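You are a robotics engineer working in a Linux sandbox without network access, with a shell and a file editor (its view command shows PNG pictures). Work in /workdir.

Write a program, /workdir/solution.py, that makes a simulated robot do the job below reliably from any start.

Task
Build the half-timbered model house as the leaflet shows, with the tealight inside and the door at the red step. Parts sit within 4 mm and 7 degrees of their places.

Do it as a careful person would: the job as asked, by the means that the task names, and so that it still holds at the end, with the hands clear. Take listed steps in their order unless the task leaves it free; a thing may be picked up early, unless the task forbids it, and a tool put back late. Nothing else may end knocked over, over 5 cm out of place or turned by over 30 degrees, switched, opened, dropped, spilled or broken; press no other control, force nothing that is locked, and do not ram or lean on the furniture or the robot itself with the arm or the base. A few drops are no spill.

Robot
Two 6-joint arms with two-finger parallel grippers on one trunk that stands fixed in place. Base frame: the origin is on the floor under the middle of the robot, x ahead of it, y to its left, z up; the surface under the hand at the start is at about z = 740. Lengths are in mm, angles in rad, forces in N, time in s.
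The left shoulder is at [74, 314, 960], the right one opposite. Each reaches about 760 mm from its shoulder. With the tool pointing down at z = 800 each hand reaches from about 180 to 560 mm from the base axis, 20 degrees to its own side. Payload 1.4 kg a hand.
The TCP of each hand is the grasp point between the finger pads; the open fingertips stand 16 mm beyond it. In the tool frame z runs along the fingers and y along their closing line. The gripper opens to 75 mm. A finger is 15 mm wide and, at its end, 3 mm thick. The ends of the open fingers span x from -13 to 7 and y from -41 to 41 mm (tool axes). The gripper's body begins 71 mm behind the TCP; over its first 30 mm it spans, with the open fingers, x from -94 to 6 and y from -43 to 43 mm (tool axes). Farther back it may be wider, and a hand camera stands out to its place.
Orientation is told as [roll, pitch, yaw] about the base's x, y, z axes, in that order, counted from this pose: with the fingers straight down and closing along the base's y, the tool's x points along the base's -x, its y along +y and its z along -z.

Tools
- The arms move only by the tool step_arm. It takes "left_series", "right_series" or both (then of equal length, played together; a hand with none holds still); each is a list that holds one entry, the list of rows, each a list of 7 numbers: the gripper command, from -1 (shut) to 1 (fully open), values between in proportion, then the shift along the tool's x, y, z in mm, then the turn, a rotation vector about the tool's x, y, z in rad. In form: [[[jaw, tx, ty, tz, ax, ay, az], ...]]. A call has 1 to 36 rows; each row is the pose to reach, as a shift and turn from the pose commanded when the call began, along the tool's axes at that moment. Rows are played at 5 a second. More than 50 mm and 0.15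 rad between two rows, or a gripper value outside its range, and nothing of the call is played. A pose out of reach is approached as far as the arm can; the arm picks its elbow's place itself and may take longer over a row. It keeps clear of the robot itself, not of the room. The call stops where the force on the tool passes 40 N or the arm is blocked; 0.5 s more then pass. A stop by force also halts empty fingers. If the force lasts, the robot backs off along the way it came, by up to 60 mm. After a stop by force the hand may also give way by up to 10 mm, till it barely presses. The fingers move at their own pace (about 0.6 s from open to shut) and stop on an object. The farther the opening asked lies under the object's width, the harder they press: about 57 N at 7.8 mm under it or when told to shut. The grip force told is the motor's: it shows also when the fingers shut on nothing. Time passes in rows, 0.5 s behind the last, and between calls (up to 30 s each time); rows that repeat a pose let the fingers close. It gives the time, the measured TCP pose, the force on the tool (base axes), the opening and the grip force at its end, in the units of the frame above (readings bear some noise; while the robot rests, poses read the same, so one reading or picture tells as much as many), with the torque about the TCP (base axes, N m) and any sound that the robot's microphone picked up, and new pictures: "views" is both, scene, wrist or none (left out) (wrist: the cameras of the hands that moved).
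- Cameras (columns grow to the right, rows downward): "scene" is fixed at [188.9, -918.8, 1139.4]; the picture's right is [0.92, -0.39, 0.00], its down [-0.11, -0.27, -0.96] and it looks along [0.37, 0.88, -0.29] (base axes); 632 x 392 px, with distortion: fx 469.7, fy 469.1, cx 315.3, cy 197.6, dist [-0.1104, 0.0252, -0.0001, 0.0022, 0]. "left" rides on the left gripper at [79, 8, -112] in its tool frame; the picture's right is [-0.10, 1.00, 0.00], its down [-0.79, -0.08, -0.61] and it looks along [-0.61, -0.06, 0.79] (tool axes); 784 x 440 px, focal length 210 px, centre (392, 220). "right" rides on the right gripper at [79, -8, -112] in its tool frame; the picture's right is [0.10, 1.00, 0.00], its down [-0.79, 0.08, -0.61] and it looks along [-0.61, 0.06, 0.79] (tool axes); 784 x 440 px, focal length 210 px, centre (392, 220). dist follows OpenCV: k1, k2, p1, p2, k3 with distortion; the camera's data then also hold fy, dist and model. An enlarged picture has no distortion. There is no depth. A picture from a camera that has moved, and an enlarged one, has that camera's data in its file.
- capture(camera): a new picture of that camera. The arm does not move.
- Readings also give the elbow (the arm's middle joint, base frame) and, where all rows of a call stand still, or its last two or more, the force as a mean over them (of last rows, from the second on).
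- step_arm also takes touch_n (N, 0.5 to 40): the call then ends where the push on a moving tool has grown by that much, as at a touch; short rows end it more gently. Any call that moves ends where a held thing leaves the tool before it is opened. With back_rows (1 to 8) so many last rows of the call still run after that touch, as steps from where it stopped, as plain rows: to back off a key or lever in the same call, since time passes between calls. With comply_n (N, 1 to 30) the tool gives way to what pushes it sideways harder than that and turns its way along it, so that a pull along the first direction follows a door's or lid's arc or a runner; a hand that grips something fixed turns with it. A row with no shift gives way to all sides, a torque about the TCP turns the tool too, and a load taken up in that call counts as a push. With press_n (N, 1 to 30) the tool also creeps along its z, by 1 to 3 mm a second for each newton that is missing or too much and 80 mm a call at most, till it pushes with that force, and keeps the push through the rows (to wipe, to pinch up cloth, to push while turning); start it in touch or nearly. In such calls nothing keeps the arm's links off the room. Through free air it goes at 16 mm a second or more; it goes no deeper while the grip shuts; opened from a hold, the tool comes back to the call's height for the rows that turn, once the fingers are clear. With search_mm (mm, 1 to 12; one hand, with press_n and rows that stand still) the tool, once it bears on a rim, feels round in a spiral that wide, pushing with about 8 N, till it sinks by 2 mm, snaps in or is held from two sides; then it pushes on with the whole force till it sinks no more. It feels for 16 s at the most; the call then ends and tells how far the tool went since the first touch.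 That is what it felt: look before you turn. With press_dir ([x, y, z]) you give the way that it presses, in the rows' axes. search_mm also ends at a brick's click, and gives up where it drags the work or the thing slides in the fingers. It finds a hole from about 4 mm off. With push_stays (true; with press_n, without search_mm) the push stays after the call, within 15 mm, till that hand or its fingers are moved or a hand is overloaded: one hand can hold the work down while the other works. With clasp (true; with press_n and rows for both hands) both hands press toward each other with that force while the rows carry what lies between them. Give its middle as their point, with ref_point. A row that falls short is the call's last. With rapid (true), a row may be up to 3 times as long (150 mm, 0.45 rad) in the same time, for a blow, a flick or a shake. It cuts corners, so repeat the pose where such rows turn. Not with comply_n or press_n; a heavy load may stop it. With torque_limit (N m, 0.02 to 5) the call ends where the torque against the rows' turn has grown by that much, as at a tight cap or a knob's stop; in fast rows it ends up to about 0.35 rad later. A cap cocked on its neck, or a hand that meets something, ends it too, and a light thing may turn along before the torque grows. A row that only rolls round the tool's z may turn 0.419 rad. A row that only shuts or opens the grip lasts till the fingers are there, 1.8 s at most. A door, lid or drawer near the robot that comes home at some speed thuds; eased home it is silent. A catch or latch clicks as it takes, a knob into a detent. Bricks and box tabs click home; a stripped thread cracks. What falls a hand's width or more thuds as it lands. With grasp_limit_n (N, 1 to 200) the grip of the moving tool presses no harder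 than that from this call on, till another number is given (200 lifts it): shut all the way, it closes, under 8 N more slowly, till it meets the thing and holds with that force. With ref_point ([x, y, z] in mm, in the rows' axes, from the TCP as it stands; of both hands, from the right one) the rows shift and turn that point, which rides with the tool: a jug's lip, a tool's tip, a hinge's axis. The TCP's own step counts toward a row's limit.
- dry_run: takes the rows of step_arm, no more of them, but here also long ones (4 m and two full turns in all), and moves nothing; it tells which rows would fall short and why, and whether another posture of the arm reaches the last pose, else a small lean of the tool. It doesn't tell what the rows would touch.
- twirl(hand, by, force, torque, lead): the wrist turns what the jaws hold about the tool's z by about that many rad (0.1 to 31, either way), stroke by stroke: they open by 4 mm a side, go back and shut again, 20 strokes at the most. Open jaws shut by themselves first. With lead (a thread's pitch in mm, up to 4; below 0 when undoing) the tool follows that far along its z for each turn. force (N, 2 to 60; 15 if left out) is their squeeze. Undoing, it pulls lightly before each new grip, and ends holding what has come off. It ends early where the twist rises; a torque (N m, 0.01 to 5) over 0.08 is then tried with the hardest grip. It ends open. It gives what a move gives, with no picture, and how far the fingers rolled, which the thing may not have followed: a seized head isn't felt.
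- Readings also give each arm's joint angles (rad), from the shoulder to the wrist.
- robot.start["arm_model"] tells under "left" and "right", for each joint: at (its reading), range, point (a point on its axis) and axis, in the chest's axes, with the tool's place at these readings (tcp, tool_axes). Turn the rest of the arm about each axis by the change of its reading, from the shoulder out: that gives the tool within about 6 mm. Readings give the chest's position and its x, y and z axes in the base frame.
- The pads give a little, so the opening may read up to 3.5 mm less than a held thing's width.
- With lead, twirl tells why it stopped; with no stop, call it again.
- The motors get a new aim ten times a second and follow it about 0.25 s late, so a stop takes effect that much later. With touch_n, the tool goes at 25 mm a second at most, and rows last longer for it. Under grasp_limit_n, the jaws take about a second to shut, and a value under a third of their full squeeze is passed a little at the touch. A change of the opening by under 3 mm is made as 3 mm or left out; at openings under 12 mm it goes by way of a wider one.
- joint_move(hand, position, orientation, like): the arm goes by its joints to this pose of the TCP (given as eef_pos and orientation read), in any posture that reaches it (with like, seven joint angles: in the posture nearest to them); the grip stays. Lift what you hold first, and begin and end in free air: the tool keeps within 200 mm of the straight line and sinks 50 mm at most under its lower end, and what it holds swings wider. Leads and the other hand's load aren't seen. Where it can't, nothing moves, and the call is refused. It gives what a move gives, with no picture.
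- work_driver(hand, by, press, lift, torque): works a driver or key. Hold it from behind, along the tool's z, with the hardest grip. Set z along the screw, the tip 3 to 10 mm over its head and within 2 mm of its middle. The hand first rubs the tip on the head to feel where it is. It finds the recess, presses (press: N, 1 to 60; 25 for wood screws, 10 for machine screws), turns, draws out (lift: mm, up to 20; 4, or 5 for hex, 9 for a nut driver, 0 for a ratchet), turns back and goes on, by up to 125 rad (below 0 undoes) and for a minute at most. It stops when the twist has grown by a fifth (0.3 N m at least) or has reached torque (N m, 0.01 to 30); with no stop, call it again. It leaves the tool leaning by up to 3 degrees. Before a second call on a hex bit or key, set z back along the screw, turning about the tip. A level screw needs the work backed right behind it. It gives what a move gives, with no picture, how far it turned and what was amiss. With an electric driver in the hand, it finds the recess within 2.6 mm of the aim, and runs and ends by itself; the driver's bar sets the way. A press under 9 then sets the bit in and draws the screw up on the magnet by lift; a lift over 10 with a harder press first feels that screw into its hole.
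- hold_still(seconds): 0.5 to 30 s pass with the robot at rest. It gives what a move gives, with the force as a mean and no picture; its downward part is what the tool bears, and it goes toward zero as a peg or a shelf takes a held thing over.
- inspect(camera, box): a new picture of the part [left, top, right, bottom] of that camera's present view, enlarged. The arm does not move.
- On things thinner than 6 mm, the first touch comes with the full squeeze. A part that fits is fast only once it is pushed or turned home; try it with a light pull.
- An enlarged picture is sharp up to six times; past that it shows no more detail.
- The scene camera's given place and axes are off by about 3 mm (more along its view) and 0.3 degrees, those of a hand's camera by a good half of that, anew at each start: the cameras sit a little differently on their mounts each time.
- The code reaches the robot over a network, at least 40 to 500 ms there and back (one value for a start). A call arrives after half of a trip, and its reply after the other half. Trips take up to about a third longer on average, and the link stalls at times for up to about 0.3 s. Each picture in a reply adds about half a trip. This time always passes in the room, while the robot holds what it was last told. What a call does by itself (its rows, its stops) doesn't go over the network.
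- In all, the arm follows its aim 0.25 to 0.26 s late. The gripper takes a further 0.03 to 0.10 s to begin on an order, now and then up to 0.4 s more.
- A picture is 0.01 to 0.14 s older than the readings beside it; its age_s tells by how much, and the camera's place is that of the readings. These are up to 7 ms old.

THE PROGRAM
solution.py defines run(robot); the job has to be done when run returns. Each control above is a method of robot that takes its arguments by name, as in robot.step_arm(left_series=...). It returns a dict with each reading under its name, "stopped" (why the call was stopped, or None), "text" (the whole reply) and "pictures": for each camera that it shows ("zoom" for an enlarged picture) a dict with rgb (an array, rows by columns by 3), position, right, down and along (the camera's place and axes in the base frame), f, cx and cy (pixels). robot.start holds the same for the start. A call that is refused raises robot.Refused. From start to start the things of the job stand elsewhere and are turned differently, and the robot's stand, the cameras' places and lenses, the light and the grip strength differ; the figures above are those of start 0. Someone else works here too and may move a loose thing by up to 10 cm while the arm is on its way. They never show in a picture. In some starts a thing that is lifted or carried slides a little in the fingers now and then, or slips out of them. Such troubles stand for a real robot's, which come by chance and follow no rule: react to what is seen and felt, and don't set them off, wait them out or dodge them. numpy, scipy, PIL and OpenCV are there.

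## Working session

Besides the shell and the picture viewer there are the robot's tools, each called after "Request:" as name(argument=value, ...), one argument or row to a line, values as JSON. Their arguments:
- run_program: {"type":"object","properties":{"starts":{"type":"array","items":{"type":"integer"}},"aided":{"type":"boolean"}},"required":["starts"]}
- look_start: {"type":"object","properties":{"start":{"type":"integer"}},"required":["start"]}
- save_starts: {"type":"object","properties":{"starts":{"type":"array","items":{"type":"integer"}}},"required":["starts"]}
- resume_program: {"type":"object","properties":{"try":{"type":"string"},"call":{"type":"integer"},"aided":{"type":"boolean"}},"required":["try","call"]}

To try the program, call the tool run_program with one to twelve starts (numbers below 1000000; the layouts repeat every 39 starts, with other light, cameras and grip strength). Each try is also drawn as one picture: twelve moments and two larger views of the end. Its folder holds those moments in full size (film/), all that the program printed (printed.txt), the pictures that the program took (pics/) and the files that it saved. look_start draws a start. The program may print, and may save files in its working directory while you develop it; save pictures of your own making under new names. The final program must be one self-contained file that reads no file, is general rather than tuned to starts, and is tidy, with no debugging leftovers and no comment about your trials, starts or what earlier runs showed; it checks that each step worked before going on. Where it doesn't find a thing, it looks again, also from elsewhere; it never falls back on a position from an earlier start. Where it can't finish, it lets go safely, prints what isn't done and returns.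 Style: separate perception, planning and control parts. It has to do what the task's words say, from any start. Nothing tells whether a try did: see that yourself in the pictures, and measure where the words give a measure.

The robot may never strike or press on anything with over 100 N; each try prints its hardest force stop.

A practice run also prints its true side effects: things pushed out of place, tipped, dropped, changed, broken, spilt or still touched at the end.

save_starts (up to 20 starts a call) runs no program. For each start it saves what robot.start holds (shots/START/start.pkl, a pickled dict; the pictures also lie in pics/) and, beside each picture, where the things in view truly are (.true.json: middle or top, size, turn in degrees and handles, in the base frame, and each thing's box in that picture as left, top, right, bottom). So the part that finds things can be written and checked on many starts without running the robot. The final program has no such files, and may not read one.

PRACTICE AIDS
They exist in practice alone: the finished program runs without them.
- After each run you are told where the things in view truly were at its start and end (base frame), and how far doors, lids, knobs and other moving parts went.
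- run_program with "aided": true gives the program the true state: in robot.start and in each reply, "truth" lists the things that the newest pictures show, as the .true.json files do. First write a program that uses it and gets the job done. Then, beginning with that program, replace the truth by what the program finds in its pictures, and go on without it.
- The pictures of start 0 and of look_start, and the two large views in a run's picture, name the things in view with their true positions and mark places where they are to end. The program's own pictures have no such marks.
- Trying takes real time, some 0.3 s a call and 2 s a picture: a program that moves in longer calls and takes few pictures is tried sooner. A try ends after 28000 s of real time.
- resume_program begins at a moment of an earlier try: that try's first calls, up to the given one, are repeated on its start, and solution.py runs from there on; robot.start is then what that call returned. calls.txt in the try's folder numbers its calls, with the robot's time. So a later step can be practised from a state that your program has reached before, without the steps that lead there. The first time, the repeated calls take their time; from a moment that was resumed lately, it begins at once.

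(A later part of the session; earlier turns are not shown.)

```bash
cd /workdir; cat > dev/seg.sh <<'E'
#!/bin/bash
# dev/seg.sh RUN_start from to [pattern to drop]
awk -v a=$2 -v b=$3 '{n=substr($2,2)+0; if(n>=a&&n<=b)print}' /workdir/runs/$1/trace.txt | grep -v -E "${4:-view|fit }" | cut -c8-150 | sed -E 's/ +/ /g;s/-0\.0/0.0/g'
E
chmod +x dev/seg.sh; grep -n -E "TAKE brick|SET brick" runs/017_start16/trace.txt | cut -c1-140; dev/seg.sh 017_start16 290 337
```

```text
606: 541.0 c283 TAKE brick panel left (529,195,744 y-91) cost 0.3 lean 20 slack 0 grip [0.0 0.0 62.0] cpu 64
620: 557.5 c290 SET brick panel (256,-59,764 y-96) cost 0.1 lean 20 
737: 644.6 c337 TAKE brick panel right (258,-55,770 y-95) cost 0.6 lean 16 slack 0 grip [0.0 0.0 62.0] cpu 78
752: 666.5 c345 SET brick panel (406,-75,764 y-95) cost 0.1 lean 20 
804: 711.8 c370 TAKE brick panel left (527,87,743 y-91) cost 0.3 lean 20 slack 0 grip [0.0 0.0 62.0] cpu 85
819: 732.9 c379 SET brick panel (256,-61,764 y-96) cost 0.1 lean 20 
870: 774.7 c402 TAKE brick panel right (258,-58,767 y-94) cost 0.5 lean 16 slack 0 grip [0.0 0.0 62.0] cpu 91
885: 796.2 c410 SET brick panel (256,-60,764 y-96) cost 0.1 lean 20 
c290 glide miss [0.3 -0.2 -2.1] w 4.8
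c290 SET brick panel (256,-59,764 y-96) cost 0.1 lean 20 
c291 travel left 4 [260 -56 957] w 4.8
c293 work [-4.4 2.6 125.3][-0.2 1.1 0.3] seat [0.0 0.0] sd [0.81 0.15 0.34 0.10 0.54 0.12]
c294 settle miss [-0.6 -0.4 -0.4] [0.0 -0.3 -0.1] sag [0.1 -0.1 0.3]
c295 settle miss [3.3 -19.0 18.7] [-4.6 -0.9 -0.5] sag [-0.1 0.0 0.1]
c297 work [19.1 5.1 102.0][1.5 -4.5 -0.5] seat [0.0 0.0] sd [1.15 1.21 0.87 0.20 0.39 0.23]
c298 press 13 to 73.0 f0 [23.9 6.3 100.8][1.8 -6.0 -0.5] aim [0.0 0.0] [0.0 0.0] w 4.8
c300 work [23.0 6.8 99.7][1.9 -5.8 -0.4] seat [0.0 0.0] sd [1.28 1.38 0.99 0.22 0.38 0.27]
c301 press 13 to 73.0 f0 [24.3 6.6 100.1][2.2 -6.3 -0.3] aim [0.0 0.0] [-2.5 -2.5] w 4.8
c303 work [23.4 7.0 99.0][2.3 -5.6 -0.2] seat [0.0 0.0] sd [1.33 1.46 1.06 0.23 0.37 0.30]
c304 press 13 to 73.0 f0 [23.9 6.7 99.5][2.3 -6.1 -0.3] aim [-0.3 0.2] [-2.5 -2.5] w 4.8
c306 work [23.7 7.1 98.8][2.4 -6.1 -0.3] seat [0.0 0.0] sd [1.40 1.54 1.11 0.24 0.37 0.33]
c307 press 13 to 73.0 f0 [24.6 7.4 99.5][2.3 -6.2 -0.1] aim [0.1 0.3] [-2.5 -2.5] w 4.8
c309 work [24.1 7.5 98.8][2.3 -5.9 0.0] seat [0.0 0.0] sd [1.44 1.57 1.13 0.24 0.37 0.35]
c310 press 13 to 73.0 f0 [24.8 8.0 99.3][2.4 -5.9 -0.5] aim [0.8 0.6] [-2.5 -2.5] w 4.8
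c312 work [24.4 8.7 98.6][2.4 -5.8 -0.4] seat [0.0 0.0] sd [1.48 1.62 1.15 0.25 0.39 0.37]
c313 press 13 to 73.0 f0 [8.5 0.3 80.6][0.7 -1.9 0.5] aim [0.9 -1.1] [-2.5 -2.5] w 4.8
c315 work [8.4 0.5 80.1][0.7 -2.2 0.5] seat [0.0 0.0] sd [1.53 1.64 1.14 0.25 0.40 0.39]
c316 press 13 to 73.0 f0 [-1.3 -2.0 79.4][0.1 -0.7 0.4] aim [-1.0 1.1] [-2.5 -2.5] w 4.8
c318 work [-1.6 -3.0 77.3][0.4 -0.3 -0.2] seat [0.0 0.0] sd [0.47 0.13 0.31 0.08 0.28 0.10]
c319 press 13 to 73.0 f0 [-0.6 -1.4 78.2][0.1 -0.6 -0.2] aim [-0.7 -0.3] [-2.2 -0.8] w 4.8
c321 work [-0.7 -1.6 77.1][0.2 -0.6 -0.3] seat [0.0 0.0] sd [0.45 0.13 0.30 0.07 0.28 0.10]
c322 press 13 to 73.0 f0 [-5.6 -0.9 72.5][0.0 0.3 0.7] aim [-1.6 0.7] [-2.3 -0.3] w 4.8
c323 press 6 to 66.5 f0.0 [-2.4 -0.1 67.7][0.1 -0.5 0.4] aim [-1.6 0.7] [-2.3 -0.3] w 4.8
c324 press 6 to 51.7 f0.0 [-4.5 -1.6 51.5][-0.3 -0.1 0.4] aim [-1.6 0.7] [-2.3 -0.3] w 4.8
c325 press 6 to 35.5 f0.0 [-2.6 -0.2 40.0][0.1 -0.4 0.3] aim [-1.6 0.7] [-2.3 -0.3] w 4.8
c326 press 6 to 24.0 f0.0 [-2.4 -1.0 27.3][0.2 -0.4 0.2] aim [-1.6 0.7] [-2.3 -0.3] w 4.8
c327 press 6 to 11.3 f0.0 [-3.5 -1.9 13.3][0.1 -0.3 0.3] aim [-1.6 0.7] [-2.3 -0.3] w 4.8
c328 press 6 to -1.5 f0.0 [-2.4 -0.4 2.8][0.1 -0.6 0.4] aim [-1.6 0.7] [-2.3 -0.3] w 4.8
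c329 press 6 to -1.5 f0.0 [-2.7 -0.1 2.8][0.0 -0.4 0.6] aim [-1.6 0.7] [-2.3 -0.3] w 4.8
c330 press 6 to -1.5 f1.5 [-3.1 -1.2 2.5][-0.1 -0.2 0.4] aim [-1.6 0.7] [-2.3 -0.3] w 4.8
c331 press 6 to -1.5 f3.0 [-3.6 -0.6 2.4][0.0 -0.3 0.5] aim [-1.6 0.7] [-2.3 -0.3] w 4.8
c332 press 6 to -1.5 f1.5 [-3.6 -1.0 2.7][-0.1 -0.2 0.6] aim [-1.6 0.7] [-2.3 -0.3] w 4.8
c334 jaw 24 -> 24.0 grip 0.1
c335 glide miss [-0.7 -0.2 -0.8] w 24.0
c337 PRINT Setback: the brick panel stands 9.9 mm and 4 degrees off.
c337 TAKE brick panel right (258,-55,770 y-95) cost 0.6 lean 16 slack 0 grip [0.0 0.0 62.0] cpu 78
```

```bash
cd /workdir && wc -l src/*.py
```

```text
    16 src/00_head.py
   268 src/10_geometry.py
   230 src/20_parts.py
    99 src/25_arm.py
   203 src/30_vision.py
   148 src/35_search.py
   213 src/40_world.py
   151 src/45_sight.py
    65 src/47_ground.py
   162 src/50_room.py
   348 src/55_plan.py
   155 src/56_shove.py
   101 src/57_site.py
   169 src/60_control.py
    49 src/65_crew.py
   151 src/68_lookout.py
   183 src/70_skills.py
   110 src/80_job.py
  2821 total
```

```bash
cd /workdir && cat src/60_control.py src/65_crew.py
```

```text
# ======================================================================
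# Control: moving the soft arms along planned ways
# ======================================================================

ROW_SHIFT, ROW_TURN, MOST_ROWS = 44.0, 0.13, 36
STIFFNESS = np.array([76.0, 80.0, 70.0, 10.5, 10.0, 10.0]) * 1000  # N mm for one rad
FRICTION = np.array([4.5, 15.0, 9.0, 5.0, 9.0, 8.0]) / 1000  # how far a joint lags its command
SHAKE = np.array([6.0, 16.0, -13.0, 8.0, 10.0, 8.0]) / 1000  # just frees every joint
DYING_SHAKE = np.array([2.2, -2.0, 1.8, -1.6, 1.4, -1.2, 1.0, 0.0])[:, None] * SHAKE
STRAIGHT_ELBOW = 0.34
HARDEST_PUSH = 14.0


class Trouble(Exception):
    """A step didn't go as planned."""


class Dropped(Trouble):
    """A part has left the fingers."""


class Missing(Trouble):
    def __init__(self, thing):
        super().__init__(f"the {thing.kind.name} isn't where it was")
        self.thing = thing


def read_pose(reply, name):
    return pose(reply[name + "_eef_pos"], Rotation.from_euler("xyz", reply[name + "_orientation"]).as_matrix() @ FINGERS_DOWN)


def paced(path, side, pace):
    """Picks rows from a dense path of joint angles, easing in and out; at pace 1 they are the longest allowed."""
    tools = forward(path, side)
    shifts = np.linalg.norm(np.diff(tools[:, :3, 3], axis=0), axis=1)
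    turns = np.linalg.norm(np.diff(tools[:, :3, :3], axis=0), axis=(1, 2)) * ROOT_HALF
    effort = np.r_[0, np.cumsum(np.maximum(shifts / ROW_SHIFT, turns / ROW_TURN) + 1e-9)]
    for count in itertools.count(1):
        steps = np.minimum(pace, 0.35 * np.minimum(np.arange(1, count + 1), np.arange(count, 0, -1)))
        if steps.sum() >= effort[-1]:
            marks = np.cumsum(steps) / steps.sum() * effort[-1]
            return np.stack([np.interp(marks, effort, column) for column in path.T], 1)


def against_friction(start, rows):
    """Leads each joint by its lag, in the direction in which it is about to move."""
    before, after = np.vstack([start, start, rows])[:len(rows)], np.vstack([rows, rows[-1], rows[-1]])[2:]
    return rows + FRICTION * np.clip((after - before) / (0.3 * FRICTION), -1, 1)


def push_lead(joints, side, force, point=(0, 0, 0)):
    """How far the commands have to lead the joints for a point on the tool to push with a force."""
    lever = forward(joints, side)[:3, :3] @ point
    return tool_jacobian(joints, side).T @ np.r_[force, np.cross(lever, force)] / STIFFNESS


class Arm:
    """Commands one arm. Rows are joint angles as the motors read them; poses are true ones."""

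    def __init__(self, robot, world, hand):
        self.robot, self.world, self.hand = robot, world, hand
        self.command, self.command_known = None, False
        self.jaw, self.support = FULL_OPENING, 0.4 * UP  # the force that makes up for the arm's sag
        self.take_in(robot.start)

    def take_in(self, reply):
        name = self.hand.name
        self.posture = reply[name + "_joint angles"]
        self.world.take_readings(self.hand, joints_for(read_pose(reply, name), self.hand.side), reply[name + "_width"])

    def take_command(self):
        """Makes the present pose the commanded one, from which all rows count."""
        self.command = forward(self.hand.read_joints, self.hand.side)
        angles = Rotation.from_matrix(self.command[:3, :3] @ FINGERS_DOWN).as_euler("xyz")
        with contextlib.suppress(self.robot.Refused):
            self.take_in(self.robot.joint_move(hand=self.hand.name, position=self.command[:3, 3].tolist(),
                                               orientation=angles.tolist(), like=self.posture))
            self.command_known = True

    def send(self, tools, jaws, **options):
        """Has the tool go through poses as they are read, in as few calls as the limits allow."""
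        while tools:
            series, last = [], self.command
            while tools and len(series) < MOST_ROWS and gap(self.command, last)[1] < 2.4:
                share = 1 / max(1.0, *np.divide(gap(last, tools[0]), (49.0, 0.147)))
                self.jaw = jaws[0] if share < 1 else jaws.pop(0)
                last = blend(last, tools[0], share) if share < 1 else tools.pop(0)
                series.append([float(2 * self.jaw / FULL_OPENING - 1), *pose_twist(inverse(self.command) @ last).tolist()])
            try:
                reply = self.robot.step_arm(**{self.hand.name + "_series": [series]}, **options)
            except self.robot.Refused as refusal:
                raise Trouble(f"a move of the {self.hand.name} arm was refused: {refusal}") from None
            self.command = last
            self.take_in(reply)
            if reply["stopped"] or "out of reach" in reply["text"]:
                self.command, self.command_known = read_pose(reply, self.hand.name), False
                reason = reply["stopped"] or "out of reach"
                raise (Dropped if "left the tool" in reason else Trouble)(f"the {self.hand.name} arm stopped: {reason}")

    def play(self, rows, jaws=None):
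        if not self.command_known:
            self.take_command()
        side, force = self.hand.side, self.support + UP * sum(thing.kind.weight for thing in self.world.riders(self.hand))
        rows = np.array([row + push_lead(row, side, force) for row in rows])
        rows[:, 2] = np.maximum(rows[:, 2], STRAIGHT_ELBOW)
        self.send(list(forward(rows, side)), [self.jaw] * len(rows) if jaws is None else jaws)

    def rows_for(self, tools):
        rows = self.hand.reading_for(joints_for(tools, self.hand.side))
        if joint_room(rows).min() < -0.05:
            raise Trouble(f"the {self.hand.name} arm can't reach that far")
        return rows

    def travel(self, corners, opening=None):
        """Follows a path of true joint angles through free air."""
        path = np.vstack([np.linspace(a, b, 40) for a, b in zip(corners, corners[1:])])
        rows = paced(self.hand.reading_for(path), self.hand.side, 1.0)
        rows = np.vstack([against_friction(self.hand.read_joints, rows), rows[-1]])
        half = len(rows) // 2
        self.play(rows, [self.jaw] * half + [self.jaw if opening is None else opening] * (len(rows) - half))

    def straight_rows(self, tools, pace):
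        rows, at = [], self.hand.pose
        for tool in tools:
            path = self.rows_for(np.array([blend(at, tool, share) for share in np.linspace(0, 1, 12)]))
            rows.append(against_friction(path[0], paced(path, self.hand.side, pace)))
            at = tool
        return np.vstack(rows), path[-1]

    def glide(self, *tools, pace=0.35):
        """Moves the tool along straight lines."""
        rows, end = self.straight_rows(tools, pace)
        self.play(np.vstack([rows, rows[-1], end]))

    def settle(self, tool, point=(0, 0, 0), within=1.0, pace=0.35, tries=3):
        """Brings a point on the tool to rest at its place, shaking the joints free of their friction."""
        rows, end = self.straight_rows([tool], pace)
        for attempt in range(tries):
            lead_in = rows if attempt == 0 and gap(self.hand.pose, tool)[0] > 6 else np.zeros((0, 6))
            self.play(np.vstack([lead_in, end + DYING_SHAKE]))
            miss = apply(tool, point) - apply(self.hand.pose, point)
            self.support = np.clip(self.support + 0.05 * miss.clip(-3, 3), -2, 2)
            if np.linalg.norm(miss) < within:
                break

    def press(self, tools, forces, point=(0, 0, 0)):
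        """Goes through poses and pushes, one for each row, with shaking joints."""
        rows = self.rows_for(np.array(tools)) + [push_lead(self.hand.joints, self.hand.side, force, point) for force in forces]
        self.play(np.vstack([rows + 1.3 * SHAKE * (-1.0) ** np.arange(len(rows))[:, None], rows[-1]]))

    def push(self, tools, tip, force, down):
        """Pushes a load along a path with a point of the tool, and fits the force to how far that lags."""
        self.press([blend(self.hand.pose, tools[0], share) for share in (0.3, 0.6, 0.9, 1, 1)],
                   np.outer([0, 0.2, 0.5, 0.8, 1], -down * UP), tip)
        applied = 0.0
        for before, tool in zip(tools, tools[1:]):
            way = unit((tool - before)[:3, 3] * (1, 1, 0))
            shares = np.linspace(0, 1, 4 + int(abs(force - applied) / 2))[1:]
            self.press([blend(before, tool, share) for share in shares],
                       np.outer(applied + shares * (force - applied), way) - down * UP, tip)
            lag = (apply(tool, tip) - apply(self.hand.pose, tip)) @ way
            applied, force = force, np.clip(force + 0.08 * np.clip(lag, -15, 15), 0, HARDEST_PUSH)

    def relax(self):
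        self.play([self.hand.read_joints] * 2)

    def set_jaw(self, opening, **options):
        """Opens or shuts the fingers while the arm stays as it is."""
        self.send([self.command] * 2, [opening] * 2, **options)
# ======================================================================
# Control: both arms, and their ways through free air
# ======================================================================


class Crew:
    def __init__(self, robot):
        self.world = world = World()
        self.arms = {hand: Arm(robot, world, hand) for hand in map(world.add_hand, ("left", "right"))}
        self.cameras = {hand: Camera(robot, world, hand) for hand in world.hands}
        self.planner, self.rng = Planner(world), np.random.default_rng(0)

    def other(self, hand):
        return self.world.hands[1 - self.world.hands.index(hand)]

    def held(self, hand):
        return next(iter(self.world.riders(hand)), None)

    def cover(self, hand, opening=None):
        """Points that stand for the hand and what it holds."""
        movers = hand_bodies(hand.opening) + ([] if opening is None else hand_bodies(opening)[:2])
        return cover_of(movers + [(thing.kind.hull, thing.place) for thing in self.world.riders(hand)])

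    def go_to(self, hand, joints, opening=None):
        room = self.planner.room(hand, other_joints=self.other(hand).joints)
        corners, dip = room.route(hand.joints, joints, self.cover(hand, opening), self.rng)
        if dip > TRAVEL_GAP / 2:
            raise Trouble(f"the {hand.name} arm has no clear way")
        self.arms[hand].travel(corners, opening)

    def step_aside(self, hand):
        """Sends a hand to where it waits and watches."""
        if np.abs(hand.joints - self.planner.waiting[hand]).max() > 0.1:
            self.go_to(hand, self.planner.waiting[hand], None if self.held(hand) else FULL_OPENING)

    def choose_waiting(self, house):
        for hand in self.world.hands:
            joints = waiting_joints(self.planner.room(hand), house)
            self.planner.waiting[hand] = self.planner.waiting[hand] if joints is None else joints

    @contextlib.contextmanager
    def way_out(self, hand, *tools):
        """On trouble in close quarters, the hand backs out through these poses."""
        try:
            yield
        except Trouble:
            with contextlib.suppress(Trouble):
                self.arms[hand].glide(*tools)
            raise
```

```bash
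cd /workdir && cat src/70_skills.py
```

```text
# ======================================================================
# Control: shoving a thing, taking a part, and setting it into its place
# ======================================================================

GENTLE_GRIP, FULL_GRIP = 15, 200
DABS = 12


class Insertion:
    """Lowers a held part into its seat, dabbing until it finds the way in."""

    def __init__(self, crew, hand, thing, goal):
        self.world, self.arm, self.thing, self.goal = crew.world, crew.arms[hand], thing, goal
        self.way_in = np.r_[ENTRY_SHIFTS.get(thing.kind, (0, 0)), 0.0] if goal.final else np.zeros(3)
        self.aside, self.trim = self.way_in, np.zeros(3)  # in x, y and yaw: where it aims, and what the arm needs on top
        self.rng = np.random.default_rng(0)

    @property
    def offset(self):
        return inverse(self.world.seat_pose(self.thing.kind, self.goal)) @ self.thing.pose

    @property
    def height(self):
        return self.offset[2, 3]

    @property
    def foot(self):
        return apply(self.thing.place, (0, 0, self.thing.kind.hull.low[2]))

    def tool_at(self, height):
        x, y, yaw = self.aside + self.trim
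        return self.world.seat_pose(self.thing.kind, self.goal) @ flat_pose(x, y, height, yaw) @ inverse(self.thing.place)

    def hover(self, height, **options):
        self.arm.settle(self.tool_at(height), self.foot, **options)

    def lower(self, heights, force=0.0):
        forces = np.outer(np.linspace(0, force, len(heights)), -self.goal.pose[:3, 2])
        self.arm.press([self.tool_at(height) for height in heights], forces, self.foot)
        self.world.loosen(self.thing, between_pads(self.thing, 0.3, 0.4 * DEG))
        for touched in self.world.carriers(self.thing.kind):
            self.world.loosen(touched, spread(0.15, 0.15, 0, 0.15 * DEG, 0.15 * DEG, 0.1 * DEG))
        if self.goal.support is not None:
            self.world.loosen(self.goal.support, sliding(self.goal.support, 0.2, 0.1 * DEG))

    def dab(self, attempt):
        """Comes down lightly on the rim, a little elsewhere each time; tells whether the part went past it."""
        rim = self.goal.depth
        if attempt:
            miss = np.r_[self.offset[:2, 3], yaw_of(self.offset)] - self.aside
            self.trim = np.clip(self.trim - 0.4 * miss, (-2.5, -2.5, -0.03), (2.5, 2.5, 0.03))
            self.aside = self.way_in + self.rng.uniform(-1, 1, 3) * (1, 1, 0.008) * min(0.3 * (attempt - 1), 2.2)
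        top, bottom = max(rim, min(self.height, rim + 2)) + 4, max(rim - 5, -1.5)
        self.lower(np.r_[top, top, top, np.linspace(top, bottom, 9)[1:], bottom, bottom])
        return self.height < max(rim - 2.6, 1.8)

    def sink(self):
        """Follows the guides down; tells whether the part is near enough home to be let go."""
        stride, force = 6.0, 0.0
        while self.height > 1.5 and force < 4:
            before = self.height
            self.lower(np.linspace(before, max(before - stride, -1.5), 7)[1:], force)
            if self.height < before - min(0.3 * stride, 0.5 * before):
                stride = 16.0
            else:
                stride, force = 6.0, force + 1.5
        if self.height > min(0.35 * self.goal.depth + 0.5, 7):
            return False
        self.aside = self.aside - 1.2 * self.way_in
        self.lower(np.linspace(self.height, -1.5, 6), 1.5)
        return True


class Builder:
    def __init__(self, crew, lookout):
        self.crew, self.lookout, self.world, self.arms = crew, lookout, crew.world, crew.arms

    def check_place(self, hand, thing, must_show):
        before = thing.pose
        there = self.lookout.locate(hand, thing)
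        if there is False or must_show and not there:
            raise Missing(base_of(thing))
        distance, angle = offset_between(thing.kind, thing.pose, before)
        if distance > 14 or angle > 10 * DEG:
            raise Trouble(f"the {base_of(thing).kind.name} stands elsewhere now")

    def reach_for(self, hand, thing, station, approach):
        """Brings the tool to a pose that is given in a thing's frame."""
        arm, way = self.arms[hand], approach.corners[-1]
        self.crew.step_aside(self.crew.other(hand))
        self.crew.go_to(hand, joints_for(shifted(thing.pose @ station, way), hand.side), approach.opening)
        self.check_place(hand, thing, True)
        above = shifted(thing.pose @ station, way)
        with self.crew.way_out(hand, above):
            arm.glide(above, shifted(thing.pose @ station, unit(way) * 6))
            self.check_place(hand, thing, False)
            arm.settle(thing.pose @ station, within=2.0, tries=2)

    def shove(self, shove):
        """Pushes a thing over the table with the shut fingers, and looks where it has got to."""
        hand, thing, arm = shove.hand, shove.thing, self.arms[shove.hand]
        self.reach_for(hand, thing, shifted(shove.tools[0], 5 * UP), shove.approach)
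        first = thing.pose
        tools = first @ shove.tools
        with contextlib.suppress(Trouble):
            arm.push(tools, shove.tip, *((2.0, 3.0) if shove.on_top else (0.6 * thing.kind.weight, min(0.5 + thing.kind.weight, 1.5))))
        arm.relax()
        start, end, tip = (apply(tool, shove.tip) for tool in (tools[0], tools[-1], hand.pose))
        share = np.clip((tip - start) @ (end - start) / ((end - start) @ (end - start)), 0, 1.3)
        self.world.reset(thing, None, first @ blend(np.eye(4), shove.path[-1], share), sliding(thing, 4, 4 * DEG) + FLAT)
        apart = shifted(hand.pose, 3 * UP + SHOVE_GAP * unit((tools[-2] - tools[-1])[:3, 3]) * (not shove.on_top))
        arm.glide(apart, shifted(apart, shove.retreat.corners[-1]))
        if not self.lookout.locate(hand, thing, (12, 14 * DEG)):
            self.lookout.search(thing)
        if gap(thing.pose, first)[0] < 0.2 * gap(shove.path[-1], np.eye(4))[0]:
            thing.futile.add((hand, shove.contact))

    def take(self, thing, taking):
        """Grips a part and lifts it into free air."""
        hand, arm = taking.hand, self.arms[taking.hand]
        self.reach_for(hand, thing, taking.station, taking.approach)
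        arm.set_jaw(0, grasp_limit_n=GENTLE_GRIP if thing.kind is TEALIGHT else FULL_GRIP)
        if not max(taking.width - 5.5, 1.0) < hand.opening < taking.width + 3:
            arm.set_jaw(taking.approach.opening)
            arm.glide(shifted(hand.pose, taking.approach.corners[-1]))
            self.world.loosen(base_of(thing), sliding(base_of(thing), 4, 4 * DEG))
            raise Trouble(f"the fingers missed the {thing.kind.name}")
        if thing.support is not None:
            self.world.loosen(thing.support, sliding(thing.support, 1.0, 0.5 * DEG))
        self.world.hand_over(thing, hand)
        self.centre_in_hand(thing, taking)
        self.gripped = hand.opening
        arm.glide(*(shifted(hand.pose, corner) for corner in taking.lift.corners))
        self.check_grip(hand)

    def centre_in_hand(self, thing, taking):
        """The closing fingers have centred the part and set it square between them."""
        slack = gap(taking.grip, taking.station)[1] > 1e-3
        if slack:
            thing.place = inverse(taking.grip) @ taking.station @ thing.place
        self.world.loosen(thing, between_pads(thing, 2.5 if slack else 0.7, (4 if slack else 1) * DEG, 5, 5 * DEG))
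        information = np.linalg.inv(between_pads(thing, 300, 3, 0.3, 0.5 * DEG))
        self.world.absorb(thing, taking.hand, inverse(taking.grip), information)

    def check_grip(self, hand):
        if hand.opening < max(self.gripped - 5.0, 1.0):
            raise Dropped(f"the {self.crew.held(hand).kind.name} has left the fingers")

    def set_down(self, thing, setting):
        """Carries a held part to its goal and lets it go there."""
        hand, goal, arm = setting.hand, setting.goal, self.arms[setting.hand]
        self.crew.step_aside(self.crew.other(hand))
        self.crew.go_to(hand, joints_for(shifted(goal.pose @ inverse(thing.place), setting.entry.corners[-1]), hand.side))
        self.check_grip(hand)
        self.lookout.sight_work(hand, thing, goal, False)
        with self.crew.way_out(hand, *(shifted(goal.pose @ inverse(thing.place), corner) for corner in setting.entry.corners)):
            self.insert(hand, thing, goal, setting.entry)
        arm.relax()
        arm.set_jaw(setting.retreat.opening)
        self.world.hand_over(thing, goal.support)
        arm.glide(shifted(hand.pose, setting.retreat.corners[-1]))
        if goal.support is None:
            place = flat_pose(*thing.pose[:2, 3], goal.pose[2, 3], yaw_of(thing.pose))
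            self.world.reset(thing, None, place, sliding(thing, 2, 2 * DEG) + FLAT)
        else:
            self.lookout.confirm(hand, thing, goal)
            thing.seat = goal if goal.final else None

    def insert(self, hand, thing, goal, entry):
        insertion = Insertion(self.crew, hand, thing, goal)
        if goal.depth > 50:
            self.arms[hand].settle(shifted(insertion.tool_at(0), entry.corners[-1]), insertion.foot, 1.5)
        insertion.hover(goal.depth + 2 * ENTRY_GAP, tries=1)
        if goal.support is None:
            return insertion.lower(np.linspace(4, -1.5, 7), 1.0)
        for attempt in range(DABS):
            self.lookout.sight_work(hand, thing, goal, True)
            self.check_grip(hand)
            if insertion.dab(attempt) and insertion.sink():
                return
            if insertion.height < goal.depth - 6:
                self.arms[hand].glide(insertion.tool_at(goal.depth + ENTRY_GAP))
        raise Trouble(f"the {thing.kind.name} doesn't go into its place")
```

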